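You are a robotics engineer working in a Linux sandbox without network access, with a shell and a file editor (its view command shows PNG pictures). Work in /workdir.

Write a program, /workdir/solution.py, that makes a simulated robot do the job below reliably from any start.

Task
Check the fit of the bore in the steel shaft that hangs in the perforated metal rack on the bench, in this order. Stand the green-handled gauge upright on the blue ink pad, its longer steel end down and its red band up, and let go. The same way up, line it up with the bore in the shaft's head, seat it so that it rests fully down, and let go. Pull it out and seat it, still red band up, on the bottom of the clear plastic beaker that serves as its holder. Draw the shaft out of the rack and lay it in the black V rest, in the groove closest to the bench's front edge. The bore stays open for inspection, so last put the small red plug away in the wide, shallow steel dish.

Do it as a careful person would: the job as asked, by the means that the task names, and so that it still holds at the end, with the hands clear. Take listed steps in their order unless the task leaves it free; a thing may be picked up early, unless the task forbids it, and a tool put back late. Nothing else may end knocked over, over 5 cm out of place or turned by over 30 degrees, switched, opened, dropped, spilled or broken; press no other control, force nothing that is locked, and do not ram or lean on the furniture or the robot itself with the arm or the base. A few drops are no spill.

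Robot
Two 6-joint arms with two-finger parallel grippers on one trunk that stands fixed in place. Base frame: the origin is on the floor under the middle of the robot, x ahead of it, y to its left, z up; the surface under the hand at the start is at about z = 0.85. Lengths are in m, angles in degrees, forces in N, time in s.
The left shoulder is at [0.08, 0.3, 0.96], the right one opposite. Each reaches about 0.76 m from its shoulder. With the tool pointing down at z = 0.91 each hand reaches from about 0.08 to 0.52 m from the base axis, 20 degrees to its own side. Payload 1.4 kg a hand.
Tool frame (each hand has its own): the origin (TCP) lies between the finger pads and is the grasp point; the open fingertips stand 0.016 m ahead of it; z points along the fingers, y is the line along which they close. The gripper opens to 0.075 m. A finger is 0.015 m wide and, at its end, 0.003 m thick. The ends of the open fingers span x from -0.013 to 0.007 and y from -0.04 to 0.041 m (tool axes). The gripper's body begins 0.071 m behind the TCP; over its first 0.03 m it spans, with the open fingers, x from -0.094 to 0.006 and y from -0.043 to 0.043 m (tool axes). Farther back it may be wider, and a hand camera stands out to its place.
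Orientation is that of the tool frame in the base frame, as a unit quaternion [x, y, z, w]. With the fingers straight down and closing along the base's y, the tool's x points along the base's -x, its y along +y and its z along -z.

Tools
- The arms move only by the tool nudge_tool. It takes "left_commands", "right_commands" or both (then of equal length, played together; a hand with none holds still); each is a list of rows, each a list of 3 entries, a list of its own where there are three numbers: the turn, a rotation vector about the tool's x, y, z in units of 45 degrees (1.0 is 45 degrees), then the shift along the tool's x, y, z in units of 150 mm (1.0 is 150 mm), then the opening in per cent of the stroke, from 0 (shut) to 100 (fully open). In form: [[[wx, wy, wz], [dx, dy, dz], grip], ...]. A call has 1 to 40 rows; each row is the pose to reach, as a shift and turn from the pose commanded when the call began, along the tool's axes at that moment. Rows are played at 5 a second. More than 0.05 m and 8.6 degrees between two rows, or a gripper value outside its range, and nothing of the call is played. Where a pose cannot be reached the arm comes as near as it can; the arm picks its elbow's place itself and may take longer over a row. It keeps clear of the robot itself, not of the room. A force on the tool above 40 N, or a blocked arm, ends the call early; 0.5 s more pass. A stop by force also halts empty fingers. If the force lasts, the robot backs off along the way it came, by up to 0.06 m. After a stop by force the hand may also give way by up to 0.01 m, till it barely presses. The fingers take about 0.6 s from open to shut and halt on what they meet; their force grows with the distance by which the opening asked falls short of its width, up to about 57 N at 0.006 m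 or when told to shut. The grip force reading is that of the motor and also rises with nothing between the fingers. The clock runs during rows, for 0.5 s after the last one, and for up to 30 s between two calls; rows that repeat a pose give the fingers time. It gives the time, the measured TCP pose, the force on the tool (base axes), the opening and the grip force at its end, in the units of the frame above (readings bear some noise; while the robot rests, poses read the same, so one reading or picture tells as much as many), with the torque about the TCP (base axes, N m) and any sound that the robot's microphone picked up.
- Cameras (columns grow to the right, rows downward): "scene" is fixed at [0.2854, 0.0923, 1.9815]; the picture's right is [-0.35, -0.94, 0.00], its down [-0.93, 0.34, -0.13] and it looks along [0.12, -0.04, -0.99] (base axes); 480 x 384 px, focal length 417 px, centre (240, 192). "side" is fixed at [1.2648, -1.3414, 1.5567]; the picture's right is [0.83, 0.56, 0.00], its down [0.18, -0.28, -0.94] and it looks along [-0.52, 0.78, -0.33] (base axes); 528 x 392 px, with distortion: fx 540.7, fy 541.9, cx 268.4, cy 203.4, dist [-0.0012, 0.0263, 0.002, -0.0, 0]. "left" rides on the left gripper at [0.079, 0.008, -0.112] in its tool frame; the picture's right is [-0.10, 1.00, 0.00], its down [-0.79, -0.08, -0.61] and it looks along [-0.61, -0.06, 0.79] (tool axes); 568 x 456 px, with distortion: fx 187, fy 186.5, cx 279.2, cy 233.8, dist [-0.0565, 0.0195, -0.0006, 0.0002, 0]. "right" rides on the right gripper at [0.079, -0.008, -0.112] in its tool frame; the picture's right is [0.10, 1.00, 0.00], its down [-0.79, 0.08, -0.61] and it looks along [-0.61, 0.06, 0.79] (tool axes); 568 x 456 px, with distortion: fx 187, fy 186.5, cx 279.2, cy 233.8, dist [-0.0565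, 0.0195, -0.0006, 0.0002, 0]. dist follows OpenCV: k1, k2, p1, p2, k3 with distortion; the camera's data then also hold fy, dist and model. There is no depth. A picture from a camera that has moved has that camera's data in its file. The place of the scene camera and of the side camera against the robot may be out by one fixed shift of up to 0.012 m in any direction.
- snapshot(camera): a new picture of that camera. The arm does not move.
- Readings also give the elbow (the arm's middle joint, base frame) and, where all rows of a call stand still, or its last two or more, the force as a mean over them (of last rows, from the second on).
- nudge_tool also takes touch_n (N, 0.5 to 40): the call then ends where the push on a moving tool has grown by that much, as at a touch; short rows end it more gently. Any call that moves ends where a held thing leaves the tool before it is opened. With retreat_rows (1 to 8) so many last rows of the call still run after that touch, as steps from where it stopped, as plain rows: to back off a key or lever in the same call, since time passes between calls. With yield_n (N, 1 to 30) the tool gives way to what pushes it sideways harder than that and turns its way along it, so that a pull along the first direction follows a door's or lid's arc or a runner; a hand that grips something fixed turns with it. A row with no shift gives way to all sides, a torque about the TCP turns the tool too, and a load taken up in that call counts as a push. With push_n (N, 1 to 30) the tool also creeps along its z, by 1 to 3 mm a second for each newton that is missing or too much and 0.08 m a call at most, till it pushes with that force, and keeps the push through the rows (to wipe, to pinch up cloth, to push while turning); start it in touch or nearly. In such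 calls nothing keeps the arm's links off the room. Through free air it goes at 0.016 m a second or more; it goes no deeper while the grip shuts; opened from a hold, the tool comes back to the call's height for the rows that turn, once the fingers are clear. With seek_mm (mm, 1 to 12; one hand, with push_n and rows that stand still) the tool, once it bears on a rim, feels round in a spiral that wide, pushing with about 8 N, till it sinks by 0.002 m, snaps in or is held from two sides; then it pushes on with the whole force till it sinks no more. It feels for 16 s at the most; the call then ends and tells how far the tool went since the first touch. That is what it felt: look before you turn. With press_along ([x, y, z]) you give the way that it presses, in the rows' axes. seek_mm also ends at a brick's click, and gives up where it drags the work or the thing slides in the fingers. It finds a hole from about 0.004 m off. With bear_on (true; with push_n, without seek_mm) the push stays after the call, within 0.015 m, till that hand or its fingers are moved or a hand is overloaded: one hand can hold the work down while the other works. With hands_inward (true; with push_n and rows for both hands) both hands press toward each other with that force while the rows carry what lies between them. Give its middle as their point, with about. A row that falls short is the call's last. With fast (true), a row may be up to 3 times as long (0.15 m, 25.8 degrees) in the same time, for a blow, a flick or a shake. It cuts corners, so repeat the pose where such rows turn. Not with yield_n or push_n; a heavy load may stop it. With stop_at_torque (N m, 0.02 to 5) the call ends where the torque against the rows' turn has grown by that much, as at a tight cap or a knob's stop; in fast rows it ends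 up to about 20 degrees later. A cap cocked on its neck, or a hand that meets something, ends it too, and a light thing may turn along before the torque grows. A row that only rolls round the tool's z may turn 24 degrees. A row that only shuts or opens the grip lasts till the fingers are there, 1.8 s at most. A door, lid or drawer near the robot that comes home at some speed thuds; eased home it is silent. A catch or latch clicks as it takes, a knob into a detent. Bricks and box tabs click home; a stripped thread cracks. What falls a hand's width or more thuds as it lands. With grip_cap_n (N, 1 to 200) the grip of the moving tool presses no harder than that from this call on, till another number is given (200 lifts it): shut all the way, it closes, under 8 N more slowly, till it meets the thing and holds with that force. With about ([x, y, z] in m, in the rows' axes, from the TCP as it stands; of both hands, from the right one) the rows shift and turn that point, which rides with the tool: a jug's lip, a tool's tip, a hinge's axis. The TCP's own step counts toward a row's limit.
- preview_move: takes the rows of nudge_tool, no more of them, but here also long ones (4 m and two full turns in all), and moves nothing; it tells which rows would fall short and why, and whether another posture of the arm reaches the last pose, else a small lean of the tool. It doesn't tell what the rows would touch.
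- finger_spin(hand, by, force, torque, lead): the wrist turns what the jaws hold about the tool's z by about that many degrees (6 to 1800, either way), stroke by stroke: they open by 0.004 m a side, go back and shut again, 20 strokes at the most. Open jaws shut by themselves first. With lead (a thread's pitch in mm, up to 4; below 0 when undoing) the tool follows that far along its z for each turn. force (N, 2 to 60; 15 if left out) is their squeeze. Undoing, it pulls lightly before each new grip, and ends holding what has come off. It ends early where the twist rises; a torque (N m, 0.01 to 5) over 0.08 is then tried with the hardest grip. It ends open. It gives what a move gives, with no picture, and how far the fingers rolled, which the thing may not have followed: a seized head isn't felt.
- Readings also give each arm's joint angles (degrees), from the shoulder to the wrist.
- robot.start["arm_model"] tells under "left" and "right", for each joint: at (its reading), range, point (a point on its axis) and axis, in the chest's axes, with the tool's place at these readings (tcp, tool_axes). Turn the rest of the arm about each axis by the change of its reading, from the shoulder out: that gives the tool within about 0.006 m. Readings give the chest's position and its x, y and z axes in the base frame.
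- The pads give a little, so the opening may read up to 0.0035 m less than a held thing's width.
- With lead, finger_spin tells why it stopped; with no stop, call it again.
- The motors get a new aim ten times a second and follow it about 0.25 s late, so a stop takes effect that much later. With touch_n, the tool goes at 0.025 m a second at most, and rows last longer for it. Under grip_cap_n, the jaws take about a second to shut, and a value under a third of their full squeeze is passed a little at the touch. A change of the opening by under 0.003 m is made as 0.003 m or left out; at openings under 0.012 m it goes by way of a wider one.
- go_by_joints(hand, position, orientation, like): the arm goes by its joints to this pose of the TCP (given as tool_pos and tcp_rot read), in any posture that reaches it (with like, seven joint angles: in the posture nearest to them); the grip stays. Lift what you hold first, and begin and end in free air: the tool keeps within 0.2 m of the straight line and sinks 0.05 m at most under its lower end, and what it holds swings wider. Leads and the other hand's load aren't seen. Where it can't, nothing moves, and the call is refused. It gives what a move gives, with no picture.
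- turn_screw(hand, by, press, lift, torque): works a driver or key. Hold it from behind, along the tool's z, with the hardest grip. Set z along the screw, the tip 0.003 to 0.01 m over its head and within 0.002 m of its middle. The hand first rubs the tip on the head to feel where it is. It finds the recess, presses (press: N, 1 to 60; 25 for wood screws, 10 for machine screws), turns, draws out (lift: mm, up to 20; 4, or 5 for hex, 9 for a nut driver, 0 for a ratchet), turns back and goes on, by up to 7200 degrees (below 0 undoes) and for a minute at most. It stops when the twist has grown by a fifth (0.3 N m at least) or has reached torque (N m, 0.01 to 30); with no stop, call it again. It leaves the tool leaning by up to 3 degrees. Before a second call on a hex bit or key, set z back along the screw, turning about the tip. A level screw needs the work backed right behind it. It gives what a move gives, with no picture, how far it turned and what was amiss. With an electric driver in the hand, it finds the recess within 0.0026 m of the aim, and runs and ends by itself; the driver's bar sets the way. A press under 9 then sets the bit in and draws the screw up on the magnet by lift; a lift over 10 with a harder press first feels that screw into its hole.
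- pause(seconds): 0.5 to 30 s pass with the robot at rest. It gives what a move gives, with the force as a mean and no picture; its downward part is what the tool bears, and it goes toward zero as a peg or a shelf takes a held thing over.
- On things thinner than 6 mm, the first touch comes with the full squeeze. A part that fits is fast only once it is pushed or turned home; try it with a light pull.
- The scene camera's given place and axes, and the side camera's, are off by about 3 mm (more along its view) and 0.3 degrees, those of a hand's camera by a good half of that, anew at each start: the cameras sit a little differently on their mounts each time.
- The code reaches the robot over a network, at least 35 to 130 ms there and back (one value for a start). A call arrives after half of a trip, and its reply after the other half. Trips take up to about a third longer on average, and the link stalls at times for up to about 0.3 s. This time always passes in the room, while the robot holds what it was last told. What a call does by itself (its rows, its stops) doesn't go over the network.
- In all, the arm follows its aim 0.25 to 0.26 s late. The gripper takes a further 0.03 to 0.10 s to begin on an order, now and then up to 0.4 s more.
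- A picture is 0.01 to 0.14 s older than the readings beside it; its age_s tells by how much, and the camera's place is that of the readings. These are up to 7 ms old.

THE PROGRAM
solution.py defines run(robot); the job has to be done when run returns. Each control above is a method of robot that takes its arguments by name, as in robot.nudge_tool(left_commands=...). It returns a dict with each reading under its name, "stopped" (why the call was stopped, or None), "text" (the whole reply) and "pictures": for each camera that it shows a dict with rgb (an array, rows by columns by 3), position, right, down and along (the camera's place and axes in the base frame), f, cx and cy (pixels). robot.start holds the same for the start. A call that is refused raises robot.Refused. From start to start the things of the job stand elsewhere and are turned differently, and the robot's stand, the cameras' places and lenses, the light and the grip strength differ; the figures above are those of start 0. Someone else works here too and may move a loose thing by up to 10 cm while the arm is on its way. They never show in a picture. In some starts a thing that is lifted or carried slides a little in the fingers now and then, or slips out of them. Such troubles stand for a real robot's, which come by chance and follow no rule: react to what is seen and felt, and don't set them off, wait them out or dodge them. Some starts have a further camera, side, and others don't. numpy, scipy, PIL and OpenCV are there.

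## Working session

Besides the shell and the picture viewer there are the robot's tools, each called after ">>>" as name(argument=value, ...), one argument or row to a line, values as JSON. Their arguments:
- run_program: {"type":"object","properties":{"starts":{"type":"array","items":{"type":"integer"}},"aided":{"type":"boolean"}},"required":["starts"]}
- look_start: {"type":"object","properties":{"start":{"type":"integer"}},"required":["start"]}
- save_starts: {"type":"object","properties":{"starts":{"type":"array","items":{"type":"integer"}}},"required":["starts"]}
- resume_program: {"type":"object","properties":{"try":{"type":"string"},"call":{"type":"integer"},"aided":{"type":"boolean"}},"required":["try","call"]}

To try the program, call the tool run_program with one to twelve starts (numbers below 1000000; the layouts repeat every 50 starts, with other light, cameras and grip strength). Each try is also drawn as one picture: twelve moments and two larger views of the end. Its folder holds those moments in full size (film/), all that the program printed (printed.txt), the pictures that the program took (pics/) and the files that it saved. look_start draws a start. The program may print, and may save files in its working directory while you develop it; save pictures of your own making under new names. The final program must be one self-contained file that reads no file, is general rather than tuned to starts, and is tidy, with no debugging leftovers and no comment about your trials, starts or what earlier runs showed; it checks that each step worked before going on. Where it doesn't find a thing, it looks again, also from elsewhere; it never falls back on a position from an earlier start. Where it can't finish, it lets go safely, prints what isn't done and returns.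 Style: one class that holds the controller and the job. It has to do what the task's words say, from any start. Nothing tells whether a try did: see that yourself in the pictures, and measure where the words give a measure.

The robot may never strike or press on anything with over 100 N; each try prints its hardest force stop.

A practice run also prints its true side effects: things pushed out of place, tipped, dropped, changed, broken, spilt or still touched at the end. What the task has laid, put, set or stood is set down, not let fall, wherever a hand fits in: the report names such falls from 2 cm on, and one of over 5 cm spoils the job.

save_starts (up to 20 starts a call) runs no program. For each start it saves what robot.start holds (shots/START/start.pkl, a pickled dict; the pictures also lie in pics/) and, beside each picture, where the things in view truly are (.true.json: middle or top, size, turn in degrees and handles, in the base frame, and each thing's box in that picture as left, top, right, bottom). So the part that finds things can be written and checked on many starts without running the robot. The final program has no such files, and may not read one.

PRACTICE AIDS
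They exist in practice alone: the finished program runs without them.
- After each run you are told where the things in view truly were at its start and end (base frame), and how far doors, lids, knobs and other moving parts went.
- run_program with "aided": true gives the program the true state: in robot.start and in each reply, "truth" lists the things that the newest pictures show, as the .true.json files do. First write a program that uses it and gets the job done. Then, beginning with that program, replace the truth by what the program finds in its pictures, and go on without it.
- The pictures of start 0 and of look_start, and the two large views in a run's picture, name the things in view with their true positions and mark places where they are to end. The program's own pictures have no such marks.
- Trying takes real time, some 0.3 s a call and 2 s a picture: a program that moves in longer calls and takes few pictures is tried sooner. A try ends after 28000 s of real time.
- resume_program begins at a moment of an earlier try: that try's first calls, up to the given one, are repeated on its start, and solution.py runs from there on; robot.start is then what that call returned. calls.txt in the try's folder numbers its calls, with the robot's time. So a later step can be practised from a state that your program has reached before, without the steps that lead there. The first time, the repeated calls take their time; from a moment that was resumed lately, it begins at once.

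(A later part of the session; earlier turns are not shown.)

```bash
cd /workdir; free -m; cat /sys/fs/cgroup/memory.max /sys/fs/cgroup/memory.events /sys/fs/cgroup/memory.peak 2>/dev/null; wc -c runs/032_start47/printed.txt; dev/lg 032_start12 'bring gauge bore' 200 | grep -v "^ #.* gap 75" | cut -c1-135 | head -90
```

```text
               total        used        free      shared  buff/cache   available
Mem:            3984         358        3282          13         567        3625
Swap:              0           0           0
0 runs/032_start47/printed.txt
 > bring gauge bore
PLAN gauge bore c4.7 r:pad g128 l 0 p -0 q5 -35 q6 1 | r:bore g128 l 0 p -0 q5 5 q6 1 2.5s
 > take gauge
 > grasp gauge
 #54 t145.1 r n34 at [514.5 -380.2 990.3] miss [-0.3 -0.3 -1.2] gap 67.3 w0.0 
 track gauge [14] True q 0.55 moved [3.9 2.6 -0.4] [0. 0.] err [3.7 2.5 0.1] tilt 0.0 true 0
 #56 t148.0 r n10 at [570. -359.1 990.3] miss [-0.7 -0.2 -0.8] gap 67.3 w0.0 
 #57 t149.6 r n3 at [570.5 -359.4 989.4] miss [-0.2 -0.5 -1.8] gap 27.0 w0.0 
 #58 t151.1 r n5 at [571.5 -359.6 990.3] miss [0.8 -0.7 -0.8] gap 27.0 w2.6 T[574 -357 933]/0
 > draw_out right
 #59 t151.9 r n0 at [570.5 -359.1 1007.5] miss [0.1 0.3 -2.9] gap 26.7 w2.6 T[573 -357 948]/1
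 #60 t152.7 r n0 at [569.5 -358.9 1017.2] miss [-0.9 0.4 -2.2] gap 26.7 w2.6 T[572 -357 958]/0
 #61 t153.7 r n2 at [570.1 -358.8 1017.8] miss [-0.4 0.5 -1.6] gap 26.7 w2.6 T[573 -357 959]/0
PLAN gauge bore c2.3 r:bore g126 l 0 p 0 q5 5 q6 1 0.5s
 > line_up gauge
 #62 t161.8 r n28 at [693.2 -20.1 1197.8] miss [-0.4 0.2 1.1] gap 26.7 w2.6 T[690 -18 1134]/3
 track shaft [15] False q 0.00 moved [0. 0. 0.] [0. 0.] err [-1.2 1.8 0.] tilt 0.0 true 0
 track shaft [16] True q 0.49 moved [-1.9 -0.3 1.9] [-0.02 -0.01] err [-3.2 1.5 1.9] tilt 0.0 true 0
 track shaft [17] True q 0.45 moved [-0.9 -0.7 1.1] [0. 0.01] err [-2.1 1.1 1.1] tilt 0.0 true 0
 track gauge [16, 17] True q 0.43 moved [-10.9 1.1 -7.3] [0. -0.] err [-0.4 3.1 -0.5] tilt 0.1 true 3
 track gauge [16, 17] True q 0.53 moved [-3.7 -2.1 0.2] [2.81 -0.71] err [-1.1 2.8 -0.4] tilt 2.9 true 3
 no better 0.53
 #72 t190.2 r n6 at [702.9 -21.7 1183.8] miss [0.8 1. -4.1] gap 26.7 w2.6 T[701 -15 1118]/1
 #73 t191.1 r n2 at [702.7 -22.3 1183.3] miss [0.5 0.4 -4.6] gap 26.7 w2.6 T[701 -15 1118]/1
 #74 t192.1 r n2 at [701.9 -22.9 1187.5] miss [-0.4 -0.3 -0.4] gap 26.7 w2.6 T[701 -16 1122]/0
 track shaft [18] False q 0.00 moved [0. 0. 0.] [0. 0.] err [-1.2 1.8 0.] tilt 0.0 true 0
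 track shaft [19] True q 0.49 moved [-1.8 -0.2 2.] [-0.03 -0.01] err [-3.1 1.7 2.] tilt 0.0 true 0
 track shaft [20] True q 0.46 moved [0.5 3.1 1.1] [-0. 0.01] err [-0.7 4.9 1.1] tilt 0.0 true 0
 track gauge [19, 20] True q 0.52 moved [-0.8 1.9 -3.1] [0. 0.] err [-1.1 2. -3.4] tilt 0.3 true 0
 no better 0.54
 no better 0.54
 #84 t219.3 r n1 at [700.5 -25.1 1197.1] miss [-2.4 -0.1 5.5] gap 26.7 w2.6 T[700 -18 1132]/1
 #85 t220.3 r n2 at [701.8 -25.1 1194.8] miss [-1.1 -0.1 3.3] gap 26.7 w2.6 T[701 -18 1131]/1
 #86 t221.2 r n2 at [702.6 -24.9 1192.1] miss [-0.3 0.1 0.6] gap 26.7 w2.6 T[702 -17 1128]/0
 > set_down gauge
 #87 t224.2 r n12 at [694. -31.3 1174.9] miss [2.8 -1.1 -5.8] gap 26.4 w2.6 T[699 -21 1106]/6
 #88 t225.2 r n2 at [692.2 -29.5 1176.7] miss [1. 0.6 -4.] gap 26.4 w2.6 T[699 -22 1108]/6
 #89 t226.2 r n2 at [692.1 -30.7 1178.8] miss [0.8 -0.6 -2.] gap 26.4 w2.6 T[698 -22 1110]/6
 #90 t228.1 r n7 at [690.9 -31. 1174.6] miss [-0.5 -0.9 1.8] gap 26.4 w2.6 T[697 -22 1106]/6
 #91 t230.2 r n7 at [690.7 -30.9 1172.2] miss [-0.2 -0.6 -0.1] gap 26.4 w1.4 T[697 -21 1105]/7
 #92 t232.1 r n7 at [685.8 -33. 1171.4] miss [0.8 -0. -0.4] gap 26.4 w1.4 T[692 -23 1104]/7
 #93 t234.1 r n7 at [700.6 -26.5 1167.4] miss [-0.4 -0.6 -4.6] gap 26.4 w1.4 T[700 -20 1100]/1
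 #94 t234.9 r n0 at [702.1 -25.2 1162.8] miss [-0.7 -0.2 -0.1] gap 26.4 w1.6 T[702 -20 1095]/1
 #95 t235.7 r n0 at [703.1 -25.1 1157.4] miss [0.3 -0.1 -0.9] gap 26.4 w1.6 T[703 -19 1090]/1
 #96 t236.4 r n0 at [704.1 -24.4 1146.5] miss [1.4 0.7 -6.6] gap 26.4 w1.6 T[704 -19 1078]/1
 #97 t237.2 r n0 at [704.1 -25. 1136.2] miss [1.4 0.1 -5.9] gap 26.4 w1.6 T[704 -19 1068]/1
 #98 t238.9 r n5 at [704.2 -25.4 1133.9] miss [1.5 -0.3 -8.2] gap 26.4 w-1.0 T[703 -19 1068]/0
 #99 t240.5 r n5 at [703.5 -24.7 1134.9] miss [0.8 0.4 -7.2] gap 26.4 w0.0 T[703 -19 1068]/0
 #100 t242.0 r n3 at [703.3 -24.4 1135.9] miss [0.6 0.7 -6.2] gap 67.3 w0.0 
 #101 t244.7 r n10 at [653.1 -45.1 1135.] miss [1. 1.1 -4.3] gap 67.3 w0.0 
 track gauge [21, 22] True q 0.43 moved [3.2 -0.3 2.7] [0. -0.] err [2. 1.5 3.2] tilt 0.0 true 0
 > bring gauge beaker
PLAN gauge beaker c6.0 r:bore g128 l 0 p -0 q5 5 q6 1 | r:beaker g128 l 0 p 0 q5 -20 q6 1 3.5s
 > take gauge
 > grasp gauge
 #104 t250.3 r n1 at [648. -41.7 1123.6] miss [1.7 -0.4 -2.9] gap 67.3 w0.0 
 #105 t251.3 r n2 at [646.1 -41.6 1125.] miss [-0.1 -0.3 -1.5] gap 67.3 w0.0 
 track gauge [23] True q 0.45 moved [2.4 2.3 2.5] [0. 0.] err [4.3 3.9 3.] tilt 0.0 true 0
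 #107 t255.1 r n15 at [698.9 -17.7 1131.5] miss [-0.6 0.2 2.5] gap 67.3 w0.0 
 #108 t256.9 r n3 at [699.1 -18.2 1131.4] miss [-0.4 -0.3 2.4] gap 26.7 w0.0 
 #109 t258.4 r n5 at [699.1 -18.6 1133.3] miss [-0.4 -0.7 4.3] gap 26.7 w2.6 T[701 -16 1068]/1
 > draw_out right
 #110 t259.2 r n0 at [699.2 -19. 1138.5] miss [0.1 -0.8 0.6] gap 26.7 w3.6 T[701 -16 1072]/1
 #111 t260.0 r n0 at [699.4 -18.8 1138.6] miss [0.5 -0.6 -4.5] gap 26.7 w3.6 T[701 -16 1072]/1
 #112 t260.8 r n0 at [699.5 -18.7 1141.2] miss [0.2 -0.4 -1.9] gap 26.7 w3.9 T[701 -16 1075]/1
 #113 t261.5 r n0 at [699.7 -20.3 1145.1] miss [0.4 -2. -0.6] gap 26.7 w3.6 T[701 -16 1079]/1
 #114 t262.3 r n0 at [698.3 -18.8 1150.7] miss [-1. -0.6 1.1] gap 26.7 w3.6 T[701 -16 1084]/1
 #115 t263.1 r n0 at [698.5 -18.9 1156.2] miss [-0.9 -0.6 1.4] gap 26.7 w3.6 T[701 -16 1090]/1
 #116 t264.0 r n0 at [699.1 -18.9 1161.2] miss [-0.2 -0.6 0.5] gap 26.7 w3.6 T[701 -16 1095]/1
 #117 t264.8 r n0 at [698.5 -18.9 1171.7] miss [-1. -0.7 6.5] gap 26.7 w3.6 T[701 -16 1106]/1
 #118 t265.6 r n0 at [697.1 -19.5 1203.8] miss [-3. -1.6 27.5] gap 17.4 w3.6 T[700 -32 1102]/19
 #119 !! nudge_tool a move ended early: stopped in row 1 (right hand): the held thing left the tool; the commanded pose is now the meas
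Setback: a move ended early: stopped in row 1 (right hand): the held thing left the tool; the commanded pose is now the measured one.
 > recover
 #121 t268.0 r n0 at [697.9 -20.7 1206.2] miss [0.2 -0.5 -0.1] gap 0.0 w0.0 
 #122 t269.4 r n3 at [698.3 -20.5 1204.9] miss [0.6 -0.2 -1.4] gap 20.1 w0.0 
 #123 t272.5 r n13 at [647.8 -40.8 1198.3] miss [0.9 0.2 -3.7] gap 20.1 w0.0 
 #124 t278.1 r n25 at [278.9 -559.8 1150.8] miss [-1.1 0.1 0.7] gap 20.1 w0.0 
 > survey
 sight True change [-0.28 -0.12 -0.57] [1.3 1.6 -0.3] resid [-0.2 -0.07 -0.45] [0.5 0.8 -0.1] err [0.29 0.96 -0.18 -0.13 -0.92 4.91] [-
 sight True change [-0.06 0.01 -0.07] [-0.5 0. -0.7] resid [-0.04 0. -0.04] [-0.2 0. -0.4] err [0.26 0.93 -0.09 -0.21 -0.94 4.87] [-2.6
 sight True change [0.19 -0.07 -0.23] [0.5 1.6 0.7] resid [0.14 -0.04 -0.18] [0.3 1. 0.5] err [0.25 0.98 -0.18 -0.11 -0.96 4.87] [-2.2 
 sight True change [-0.27 -0.21 0.2] [0.8 0.5 -0.9] resid [-0.2 -0.16 0.15] [0.5 0.4 -0.6] err [-1.06 0.44 -0.1 2.12 -2.64 -1.18] [8. -
 sight True change [0.1 0.12 -0.05] [0.7 -0.4 -0.6] resid [0.07 0.09 -0.04] [0.4 -0.2 -0.4] err [-1.06 0.48 -0.04 2.06 -2.65 -1.22] [7.
 sight True change [0.04 -0.08 -0.18] [-1.6 -0.4 2.2] resid [0.06 -0.06 -0.13] [-1. -0.4 1.5] err [-1.06 0.37 0.17 1.91 -2.68 -1.23] [8
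 locate pad True [571. -359. 850.] err [0.9 -0.6 0.] tilt 0.0 true None bench q [0.55] n 1 0s
 locate beaker True [577. -169. 850.] err [2.5 -0.2 0.] tilt 0.0 true 0 bench q [0.44] n 1 0s
 locate dish True [523. 257. 850.] err [-0.4 0.9 0.] tilt 0.0 true 0 bench q [0.53] n 1 0s
 locate rest True [665. -351. 850.] err [2.1 -0.3 0.] tilt 0.0 true None bench q [0.51] n 1 0s
 locate shaft False [702. -19. 858.] err [-0.6 0. 0.] tilt 0.0 true 0 rack q [0.3 0.3 0.17 0.17] n 10 9s
```

```bash
cd /workdir; for r in 032_start5 032_start20 031_start5; do echo "## $r"; grep -a -B9 '!! ' runs/$r/log.txt | grep -av "^   #[0-9]* look" | sed 's/  */ /g; s/\[ /[/g; s/ \]/]/g; s/ dq \[[^]]*\]//' | cut -c1-125; done
```

```text
## 032_start5
 #28 t74.2 r n22 at [399.3 -63.2 921.9] miss [-1.2 0.7 0.1] gap 52.0 w0.0 
 track gauge [8] True q 0.48 moved [-2.2 2.5 -1.7] [0.1 -0.] err [-2.9 1.6 -1.] tilt 90.0 true 90
 #30 t77.2 r n10 at [418.5 -62.3 869.] miss [1.5 -0.8 0.5] gap 52.0 w0.0 
 #31 t78.6 r n3 at [418.5 -62.8 868.7] miss [1.5 -1.3 0.1] gap 20.2 w0.0 
 #32 t80.2 r n5 at [419. -62.6 869.1] miss [2. -1.1 0.6] gap 20.2 w2.6 T[442 -62 863]/90
 > draw_out right
 #33 t81.0 r n0 at [417.5 -64.9 885.3] miss [-1. -2.1 -3.9] gap 20.2 w2.6 T[439 -64 878]/89
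 #34 t81.8 r n0 at [422.2 -61.1 911.] miss [3.6 1.7 5.5] gap 21.4 w2.6 T[439 -80 868]/92
 #35 !! nudge_tool a move ended early: stopped in row 1 (right hand): the held thing left the tool; the commanded pose is now
## 032_start20
 #35 t100.9 r n3 at [442.7 31.9 870.8] miss [1.3 -1. 1.1] gap 20.4 w0.0 
 #36 t102.5 r n5 at [443.2 32. 871.3] miss [1.8 -0.9 1.6] gap 20.4 w2.6 T[447 30 863]/90
 > draw_out right
 #37 t103.3 r n0 at [441.8 29.5 885.4] miss [-0.8 -2.3 -6.4] gap 20.4 w2.6 T[445 28 877]/89
 #38 t104.1 r n0 at [442.6 30.9 905.2] miss [-0.1 -1. -0.6] gap 20.4 w2.6 T[446 29 897]/90
 #39 t104.9 r n0 at [443. 31.5 911.7] miss [0.4 -0.4 0.9] gap 20.4 w2.6 T[447 30 903]/90
 #40 t105.8 r n2 at [443. 31.5 911.7] miss [0.4 -0.4 0.9] gap 20.4 w2.6 T[447 30 903]/90
PLAN gauge pad c1.7 r:pad g 74 l 160 p 20 q5 -69 q6 81 0.8s
 > line_up gauge
 #41 !! nudge_tool a move ended early: stopped in row 15 (right hand): the held thing left the tool; the commanded pose is no
--
 #75 t200.4 l n24 at [499. 27.9 919.4] miss [-0.2 -1.3 2.7] gap 52.1 w0.0 
 track gauge [19] True q 0.51 moved [-1.6 -3.7 -0.3] [-0.59 0.] err [-1.8 -2.4 -0.6] tilt 90.0 true 90
 #77 t203.1 l n9 at [518.6 11.6 868.6] miss [-2.4 0.5 -0.2] gap 52.1 w0.0 
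 #78 t204.0 l n2 at [522.7 9.4 870.4] miss [1.7 -1.7 1.6] gap 52.1 w0.0 
 #79 t205.0 l n2 at [521.1 10.6 868.7] miss [0.1 -0.5 -0.1] gap 52.1 w0.0 
 #80 t206.6 l n3 at [521.4 11.1 868.6] miss [0.4 0. -0.2] gap 20.2 w0.0 
 #81 t208.2 l n5 at [522.4 10.4 869.4] miss [1.4 -0.7 0.6] gap 20.2 w2.6 T[517 17 864]/90
 > draw_out left
 #82 !! go_by_joints a move ended early: stopped (left hand): the held thing left the tool; the commanded pose is now the mea
## 031_start5
 #31 t74.2 r n2 at [429.8 -61.1 867.4] miss [0.5 0.2 -0.5] gap 52.0 w0.0 
 #32 t75.6 r n3 at [430.1 -61.4 867.7] miss [0.8 -0.1 -0.2] gap 20.5 w0.0 
 #33 t77.2 r n5 at [432.2 -60.4 868.3] miss [2.8 0.9 0.4] gap 20.5 w2.6 T[443 -61 864]/90
 > draw_out right
 #34 t78.0 r n0 at [429.7 -61.1 886.6] miss [-0.4 0.4 -2.1] gap 20.5 w2.6 T[441 -63 881]/90
 #35 t78.8 r n0 at [430.7 -60.9 905.5] miss [0.6 0.5 -1.2] gap 20.5 w2.6 T[442 -62 900]/90
 #36 t79.8 r n2 at [430.8 -60.9 905.6] miss [0.7 0.5 -1.1] gap 20.5 w2.6 T[442 -62 900]/90
PLAN gauge pad r:pad g 76 l 150 p 30 q5 -60 q6 84 0.6s
 > line_up gauge
 #37 !! nudge_tool a move ended early: stopped in row 13 (right hand): the held thing left the tool; the commanded pose is no
```

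```bash
cd /workdir; wc -l src/*.py; cat src/a_geometry.py src/b_things.py
```

```text
  225 src/a_geometry.py
  157 src/b_things.py
  361 src/c_vision.py
  321 src/d_motion.py
  193 src/e_survey.py
  148 src/f_plan.py
  279 src/g_job.py
 1684 total
"""Plug-gauge check of a shaft's bore with a two-armed robot.

The rack's grid of holes serves as the measuring frame: the fixed camera and both arms are
calibrated on it, things are found by fitting their outlines to the pictures, and grips and
paths are chosen by testing reach and clearance.  Poses are 4 x 4 matrices in metres; a
thing's frame has its origin in the middle of its foot and z along its axis.
"""
import heapq
import itertools
from types import SimpleNamespace as Record

import cv2
import numpy as np
from scipy.optimize import least_squares
from scipy.spatial.transform import Rotation

DEG = np.pi / 180
HANDS = {"left": 1, "right": -1}
OTHER = {"left": "right", "right": "left"}

# The arm: link offsets, joint ranges, and how far each joint trails its command.
SHOULDER, UPPER_ARM, FOREARM, WRIST = 0.02, 0.264, (-0.06, 0.0, 0.245), 0.074
TOOL = (0.044, 0.0, 0.1663)
ELBOW_STRAIGHT = np.arctan2(-FOREARM[0], FOREARM[2])
JOINT_LOW = np.array([-110, -70, 22, -88, -88, -118]) * DEG
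JOINT_HIGH = np.array([110, 118, 165, 88, 88, 118]) * DEG
JOINT_DRAG = np.array([0.2, 0.55, 0.35, 0.35, 0.2, 0.2]) * DEG
JOINT_STIFFNESS = np.array([80.0, 80.0, 80.0, 10.0, 10.0, 10.0])
LOAD_DRAG = np.array([0.0, 0.15, 0.18, 0.07, 0.07, 0.07])
LIGHT_LOAD = 5.0
STROKE, EMPTY_GAP = 0.075, 0.004

# An arm's errors: six joint zeros, the shift of its foot, the turn and shift of its camera.
ERROR_MEAN = np.r_[np.array([0, 0.5, 0, 1.5, 0, 0]) * DEG, np.zeros(9)]
ERROR_SPREAD = np.r_[np.array([0.6, 0.6, 0.7, 3, 2.5, 4]) * DEG, 0.012, 0.012, 0.004,
                     [0.15 * DEG] * 3, [0.0015] * 3]
SCENE_SPREAD = np.r_[[0.3 * DEG] * 3, [0.006] * 3]
SPREAD_UNITS = np.r_[[DEG] * 3, [0.001] * 3]
SIGHTING_SPREAD = np.r_[[0.25 * DEG] * 3, [0.001] * 3]

# Where a hand stops to calibrate: reach, height, then swing, yaw, pitch and roll in degrees.
CALIBRATION_STOPS = [(0.52, 1.14, 12, -35, 30, -60), (0.58, 1.12, 0, 0, 20, 0),
                     (0.47, 1.13, -12, 25, 42, 60), (0.32, 1.08, 20, -45, 52, 0)]

# Where a thing may change hands; what that, or putting it down, costs against an awkward grip.
HANDOVER_POINTS = [(0.44, 0.0, 1.1), (0.42, 0.1, 1.08), (0.42, -0.1, 1.08), (0.38, 0.0, 1.04)]
HANDOVER_COST, DETOUR_COST = 2.5, 14.0

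# What the gripper hides from its camera: a finger's corners and the edge of the body.
FINGER_HULL = np.array([(0.009, -0.002, 0.018), (0.009, 0.005, 0.018), (-0.012, -0.002, 0.018),
                        (0.009, -0.002, -0.075), (0.009, 0.024, -0.075),
                        (-0.09, -0.002, -0.071), (-0.09, 0.024, -0.071)])
BODY_EDGE = (0.006, 0.0, -0.064)

# Balls (x, y, z, radius) that cover a finger, from its inner face outward, and the hand.
FINGER_BALLS = np.array(
    [(x, r * 0.7, z, r) for z, r, xs in [(0.0135, 0.0025, (0.004, -0.007)),
                                         (0.000, 0.004, (0.003, -0.011)),
                                         (-0.016, 0.006, (0.001, -0.021)),
                                         (-0.036, 0.009, (-0.002, -0.020, -0.038)),
                                         (-0.062, 0.016, (-0.008, -0.036, -0.064))] for x in xs])
HAND_BALLS = np.array(
    [(x, y, -0.084, 0.018) for x in (-0.012, -0.044, -0.077) for y in (-0.03, 0.03)]
    + [(-0.044, 0, -0.118, 0.036), (-0.044, 0, -0.166, 0.04), (0.086, 0, -0.123, 0.022)]
    + [(x, 0, -0.127, 0.011) for x in (0.01, 0.032, 0.054)])


def shift(offset):
    """Poses that shift by the given vectors."""
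    offset = np.asarray(offset, float)
    pose = np.tile(np.eye(4), offset.shape[:-1] + (1, 1))
    pose[..., :3, 3] = offset
    return pose


def turn(axis, angle):
    """Poses that turn about the axis "x", "y" or "z"."""
    angle = np.asarray(angle, float)
    i, j = {"x": (1, 2), "y": (2, 0), "z": (0, 1)}[axis]
    pose = np.tile(np.eye(4), angle.shape + (1, 1))
    pose[..., i, i] = pose[..., j, j] = np.cos(angle)
    pose[..., j, i] = np.sin(angle)
    pose[..., i, j] = -np.sin(angle)
    return pose


def twist(six):
    """Poses from a rotation vector followed by a shift."""
    six = np.asarray(six, float)
    pose = shift(six[..., 3:])
    turns = Rotation.from_rotvec(six[..., :3].reshape(-1, 3)).as_matrix()
    pose[..., :3, :3] = turns.reshape(six.shape[:-1] + (3, 3))
    return pose


def untwist(pose):
    """The rotation vectors and shifts of poses."""
    turns = Rotation.from_matrix(pose[..., :3, :3].reshape(-1, 3, 3)).as_rotvec()
    return np.concatenate([turns.reshape(pose.shape[:-2] + (3,)), pose[..., :3, 3]], -1)


def inverse(pose):
    return np.linalg.inv(pose)


def place(pose):
    return pose[..., :3, 3]


def axis_of(pose):
    return pose[..., :3, 2]


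def carry(pose, points):
    """Points (..., n, 3) given in the frames of poses (..., 4, 4), in the outer frame."""
    return points @ np.swapaxes(pose[..., :3, :3], -1, -2) + pose[..., None, :3, 3]


def length(vector):
    return np.linalg.norm(vector, axis=-1)


def lift(height):
    return shift(np.multiply.outer(height, [0, 0, 1.0]))


def aim(point, yaw, pitch, roll=0.0):
    """A tool pose: pitch counts downward from level, and at roll 0 the camera hangs below."""
    return shift(point) @ turn("z", yaw) @ turn("y", np.pi / 2 + pitch) @ turn("z", roll)


def between(first, last, count):
    """Poses along the straight way from first to last, without the first."""
    return first @ twist(np.outer(np.arange(1, count + 1) / count, untwist(inverse(first) @ last)))


def combinations(*ranges):
    return [grid.ravel() for grid in np.meshgrid(*ranges, indexing="ij")]


def links(joints):
    """The frames of the six joints and of the tool, from the arm's foot."""
    frames = [turn("z", joints[..., 0])]
    offsets = [(SHOULDER, 0, 0), (0, 0, UPPER_ARM), FOREARM, (0, 0, WRIST), (0, 0, 0)]
    for index, (offset, axis) in enumerate(zip(offsets, "yyyxz"), 1):
        frames.append(frames[-1] @ shift(offset) @ turn(axis, joints[..., index]))
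    return frames + [frames[-1] @ shift(TOOL)]


def solve_joints(pose):
    """The joint angles for tool poses from the arm's foot; out of reach, the elbow overextends."""
    wrist = place(pose) - pose[..., :3, :3] @ TOOL
    swing = np.arctan2(wrist[..., 1], wrist[..., 0])
    rest = turn("z", -swing) @ pose
    dip = np.arctan2(-rest[..., 2, 2], rest[..., 0, 2]) + np.pi / 2
    out = np.hypot(wrist[..., 0], wrist[..., 1]) - SHOULDER - WRIST * np.sin(dip)
    up = wrist[..., 2] - WRIST * np.cos(dip)
    fore = length(FOREARM)
    cosine = (out ** 2 + up ** 2 - UPPER_ARM ** 2 - fore ** 2) / (2 * UPPER_ARM * fore)
    bend = np.arccos(np.clip(cosine, -1, 1)) - np.sqrt(2 * np.clip(cosine - 1, 0, 1))
    lean = np.arctan2(out, up) - np.arctan2(fore * np.sin(bend), UPPER_ARM + fore * np.cos(bend))
    elbow = ELBOW_STRAIGHT + bend
    return np.stack([swing, lean, elbow, dip - lean - elbow,
                     -np.arcsin(np.clip(rest[..., 1, 2], -1, 1)),
                     np.arctan2(rest[..., 1, 0], rest[..., 1, 1])], -1)


def within_range(joints):
    """Joint angles kept to their ranges; an arm that can't stretch so far just stays back."""
    lowest = JOINT_LOW - 6 * DEG * (np.arange(6) == 2)
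    excess = np.maximum(lowest - joints, 0)[..., 2:3]
    return np.clip(joints + excess * [0, -0.49, 1, -0.51, 0, 0], lowest, JOINT_HIGH)


def slack(joints):
    """How far joints stay inside their ranges; near full reach, a degree stands for 2 mm."""
    bend, least = joints[..., 2] - ELBOW_STRAIGHT, JOINT_LOW[2] - ELBOW_STRAIGHT
    room = np.minimum(joints - JOINT_LOW, JOINT_HIGH - joints)
    room[..., 2] = np.minimum(0.56 * (bend * np.abs(bend) - least ** 2), JOINT_HIGH[2] - joints[..., 2])
    return room.min(-1)


def arm_balls(joints, gap, load=None):
    """Centres and radii of the balls that cover an arm, and its load if it has one."""
    frames = links(joints)
    finger = FINGER_BALLS + np.multiply.outer(gap, [[0, 0.5, 0, 0]])
    parts = [(frames[1], [(0, 0, z, 0.045) for z in (0.13, 0.2, UPPER_ARM)]),
             (frames[2], [(FOREARM[0], 0, z, 0.038) for z in (0.05, 0.115, 0.18)]),
             (frames[3], [(0, 0, 0, 0.042), (-0.06, 0, WRIST, 0.04), (-0.05, 0, 0.03, 0.03)]),
             (frames[6], HAND_BALLS)] + ([] if load is None else [(frames[6], load)])
    parts = [(frame, np.asarray(balls)) for frame, balls in parts]
    centres = [carry(frame, balls[..., :3]) for frame, balls
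               in parts + [(frames[6], finger), (frames[6], finger * [1, -1, 1, 1])]]
    radii = [balls[:, 3] for _, balls in parts] + 2 * [FINGER_BALLS[:, 3]]
    return np.concatenate(centres, -2), np.concatenate(radii)


def box(low, high):
    """An obstacle: a box square to the base."""
    low, high = np.array(low), np.array(high)
    return Record(inward=shift(-(low + high) / 2), half=(high - low) / 2, ring=None)


def tube(pose, radius, bottom, top, hollow=None):
    """An obstacle: a cylinder about the z of a pose, hollow out to the given radius."""
    ring = 0.0 if hollow is None else (radius + hollow) / 2
    return Record(inward=inverse(pose @ lift((bottom + top) / 2)), ring=ring,
                  half=np.array([radius - ring, (top - bottom) / 2]))


def distance_to(solid, points):
    """Signed distances of points from an obstacle."""
    local = carry(solid.inward, points.reshape(-1, 3)).T
    if solid.ring is not None:
        local = np.stack([np.hypot(local[0], local[1]) - solid.ring, local[2]])
    beyond = np.abs(local) - solid.half[:, None]
    outside = np.sqrt((np.maximum(beyond, 0) ** 2).sum(0))
    return (outside + np.minimum(beyond.max(0), 0)).reshape(points.shape[:-1])


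def apart(points, centres, radii):
    """The distances of points from the nearest of some balls."""
    squares = ((points ** 2).sum(-1)[..., None] + (centres ** 2).sum(-1)[..., None, :]
               - 2 * points @ np.swapaxes(centres, -1, -2))
    return (np.sqrt(np.maximum(squares, 0)) - radii).min(-1)


# The bench and the rack; the bench's front edge is measured from the first row of holes.
BENCH, RACK_SHELF, RACK_TOP, BENCH_FRONT = 0.85, 0.8803, 0.990, 0.34
RACK_GRID, HOLE_PITCH, RACK_MARGIN = (4, 6), (0.084, 0.0794), np.array([0.0557, 0.0596, 0.0])
HOLE_RADIUS, SLOT_HALF = 0.02175, 0.0136

# Round things, section by section: (bottom, top, radius at the bottom, radius at the top).
SHAPES = {
    "gauge": [(0.0, 0.0015, 0.012, 0.0137), (0.0015, 0.029, 0.0137, 0.0137),
              (0.029, 0.039, 0.0055, 0.0055), (0.039, 0.116, 0.0098, 0.0098),
              (0.116, 0.1235, 0.0065, 0.0065), (0.1235, 0.137, 0.0137, 0.0137)],
    "shaft": [(0.0, 0.027, 0.0075, 0.0075), (0.028, 0.049, 0.0122, 0.0122),
              (0.047, 0.086, 0.009, 0.009), (0.084, 0.126, 0.0157, 0.0157),
              (0.1245, 0.132, 0.0197, 0.0197), (0.132, 0.137, 0.0235, 0.0235),
              (0.137, 0.177, 0.0215, 0.0215), (0.177, 0.1795, 0.0215, 0.0195)],
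    "plug": [(0.0, 0.017, 0.013, 0.013), (0.017, 0.020, 0.017, 0.017),
             (0.020, 0.034, 0.006, 0.006)],
    "beaker": [(0.001, 0.084, 0.027, 0.032)],
    "dish": [(0.0, 0.040, 0.066, 0.0725)],
}

# How things can rest on a level surface, about the point under their middle.
POSTURES = {"gauge": [lift(0.0137) @ turn("y", -90 * DEG) @ lift(-0.0685),
                      turn("y", 180 * DEG) @ lift(-0.137), np.eye(4)],
            "shaft": [lift(0.0188) @ turn("y", -83.7 * DEG) @ lift(-0.09)],
            "plug": [lift(0.0166) @ turn("y", -77 * DEG) @ lift(-0.017), np.eye(4)]}
BORE_MOUTH = [(0.177, 0.014), (0.1795, 0.016)]
PAD_SIZE, PAD_TOP = (0.106, 0.067), 0.014

# The V rest, from the middle of its front groove: each row's y, and its height over the bench.
REST_ROWS, BLOCK_THICKNESS = ((0.054, 0.043), (-0.063, 0.030)), 0.022
GROOVE_PITCH, GROOVE_DEPTH = 0.06, 0.022

# How things look: which sections have which kind of edges, and spots (x, y, z, weight) that
# have a shade or, with a weight below zero, lack it.
OUTLINES = {"gauge": {"green": [3], "all": [0, 1, 2, 5]}, "shaft": {"all": range(8)},
            "plug": {"red": range(3)}, "beaker": {"faint": [0]}, "dish": {"all": [0]}}
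SPOTS = {
    "gauge": {"green": [(0, 0, z, 2) for z in (0.05, 0.064, 0.078, 0.092, 0.106)],
              "red": [(0, 0, 0.120, 4)]},
    "plug": {"red": [(x, y, 0.016, 2) for x in (-0.007, 0.007) for y in (-0.007, 0.007)]},
    "pad": {"blue": [(x, y, PAD_TOP, 2) for x in (-0.038, 0, 0.038) for y in (-0.02, 0.02)]
            + [(x, y, PAD_TOP, -2) for x, y in ((0.07, 0), (-0.07, 0), (0, 0.05), (0, -0.05))]},
    "rest": {"dark": [(x, y, z, w) for x in np.arange(-0.015, 0.14, 0.03) for y, z, w in
                      [(y, height / 2, 2) for y, height in REST_ROWS] + [(-0.004, 0.004, -1)]]},
}

# Where things may be held: the place along the axis, the width there, and a cost.
HOLDS = {"gauge": [(0.055, 0.018, 0.3), (0.07, 0.018, 0.0), (0.085, 0.018, 0.0),
                   (0.1, 0.018, 0.3), (0.1305, 0.0274, 0.6)],
         "shaft": [(0.096, 0.032, 0.4), (0.103, 0.032, 0.2), (0.11, 0.032, 0.0),
                   (0.157, 0.043, 0.5), (0.164, 0.043, 0.7)],
         "plug": [(0.0185, 0.034, 0.0), (0.029, 0.012, 1.5)]}
BACK_OFF = 0.055

# What it costs to stop so far short of a hold, and the steps of lean and spin between grips.
SHORT_GRIPS = {-0.004: 0.0, 0.0: 0.1, 0.004: 0.35, 0.008: 1.1, 0.011: 5.0}
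GRIP_STEPS = {"gauge": (10, 7.5), "shaft": (10, 7.5), "plug": (4, 2.5)}

# The gauge's way into the bore: its foot's place toward the robot and over the mouth, its lean.
BORE_ENTRY = [(-0.004, 0.008, 7), (-0.004, 0.0, 7), (-0.0035, -0.0005, 7), (0.003, -0.001, 7),
              (0.002, -0.002, 0)]

# What things weigh in newtons, and where along their axis.
WEIGHTS = {"gauge": (2.6, 0.06), "shaft": (9.0, 0.117), "plug": (0.0, 0.015)}

# How well a thing's model has to fit for the thing to count as seen.
CERTAINTY = {"pad": 0.35, "beaker": 0.27, "dish": 0.3, "rest": 0.3, "shaft": 0.24, "gauge": 0.3,
             "plug": 0.4}
WORK_AREA = np.array([(0.3, -0.65), (0.8, 0.55)])

# Where things rest: what bears them, their pose on it, how far they may be off it, how far
# they rise to come clear, and how much wider than the thing the fingers open there.
SEATS = {
    "bench": Record(bearer=None, rise=0.04, spare=0.034),
    "pad": Record(bearer="pad", pose=lift(PAD_TOP), room=0.022, rise=0.03, spare=0.04),
    "bore": Record(bearer="shaft", pose=lift(0.141), room=0.01, rise=0.052, spare=0.04),
    "beaker": Record(bearer="beaker", pose=lift(0.004), room=0.022, rise=0.096, spare=0.04),
    "rest": Record(bearer="rest", pose=shift([0, 0.094, 0.0385]) @ turn("x", np.pi / 2),
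                   room=0.02, rise=0.045, spare=0.016),
    "dish": Record(bearer="dish", pose=lift(0.014), room=0.06, rise=0.045, spare=0.02),
}
STEPS = [("gauge", "pad", "stand the gauge on the ink pad"),
         ("gauge", "bore", "seat the gauge in the shaft's bore"),
         ("gauge", "beaker", "seat the gauge in the beaker"),
         ("shaft", "rest", "lay the shaft in the V rest's front groove"),
         ("plug", "dish", "put the plug in the dish")]
ROUNDS = 12


def middle_of(name, pose):
    """A frame square to the base in the middle of a thing."""
    return shift(place(pose @ lift(SHAPES[name][-1][1] / 2 if name in SHAPES else 0)))


def solids_of(name, pose):
    """The obstacles that stand for a thing."""
    if name == "pad":
        tin = box((-0.056, -0.037, 0), (0.056, 0.037, PAD_TOP + 0.002))
        tin.inward = tin.inward @ inverse(pose)
        return [tin]
    if name == "rest":
        low, high = place(pose) - [0.03, 0.011, 0], place(pose) + [0.15, 0.011, 0]
        return [box(low + [-0.004, -0.09, 0], high + [0, 0.07, 0.004])] + [
            box(low + [0, y, 0], high + [0, y, height]) for y, height in REST_ROWS]
    return [tube(pose, max(radii), bottom, top, min(radii) - 0.003 if len(SHAPES[name]) == 1
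                 else None) for bottom, top, *radii in SHAPES[name]]


def balls_of(name, pose):
    """Balls (x, y, z, radius) that cover a thing."""
    balls = np.array([(0, 0, z, radius + 0.002) for bottom, top, radius, _ in SHAPES[name]
                      for z in np.linspace(bottom, top, 3 + int((top - bottom) / 0.02))[1:-1]])
    return np.c_[carry(pose, balls[:, :3]), balls[:, 3]]


def grips_of(name):
    """Tool poses in a thing's frame at which the fingers meet just the section that they hold."""
    leans = np.arange(-30, 211, GRIP_STEPS[name][0]) * DEG
    index, lean, short = combinations(range(len(HOLDS[name])), leans, list(SHORT_GRIPS))
    height, width, cost = np.array(HOLDS[name])[index].T
    poses = (lift(height) @ aim([0, 0, 0], 0, lean) @ shift([0.003, 0, 0]) @ lift(-short))
    good = np.ones(len(poses), bool)
    for bottom, top, radius, _ in SHAPES[name]:
        across, along = combinations(np.linspace(-1, 1, 7), np.linspace(bottom, top, 12))
        chord = np.sqrt(np.maximum(radius ** 2 - width ** 2 / 4, 0))
        points = np.stack(np.broadcast_arrays(np.outer(chord, across), 0, along), -1)
        x, _, z = np.moveaxis(carry(inverse(poses), points), -1, 0)
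        on_finger = (z < 0.019) & (x < 0.01) & (x > np.minimum(z, 0) - 0.018)
        good &= ~(on_finger.any(1) & (radius > width / 2 + 0.0015))
    cost = cost + [SHORT_GRIPS[key] for key in short]
    return Record(poses=poses[good], width=width[good], cost=cost[good], height=height[good],
                  lean=lean[good])


def site_at(kind, pose, cost=0.0):
    """A place where a thing rests, with the thing's poses on the way out."""
    seat = SEATS[kind]
    return Record(kind=kind, bearer=seat.bearer, spare=seat.spare, cost=cost,
                  path=lift(np.linspace(0, seat.rise, 3)) @ pose)


def air_site(name, point):
    """A place where a thing is held upright in free air."""
    return Record(kind="air", bearer=None, spare=0.04, cost=0,
                  path=(shift(point) @ lift(-SHAPES[name][-1][1] / 2))[None])


def rack_sites(pose, shoulder):
    """Ways to draw the shaft from the rack: up, then leaning more or less toward a shoulder."""
    hole = np.r_[place(pose)[:2], RACK_TOP]
    toward = shift(hole) @ turn("z", np.arctan2(*(shoulder - hole)[1::-1]))
    rises, shares = np.array([0, 0.03, 0.06, 0.09, 0.12, 0.148]), np.array([0, 0, 0.5, 1, 1, 1])
    return [Record(kind="rack", bearer=None, spare=0.04, cost=(lean / 20) ** 2,
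                   path=toward @ turn("y", shares * lean * DEG) @ lift(rises) @ inverse(toward)
                   @ pose) for lean in (0, 10, 18, 26)]
```

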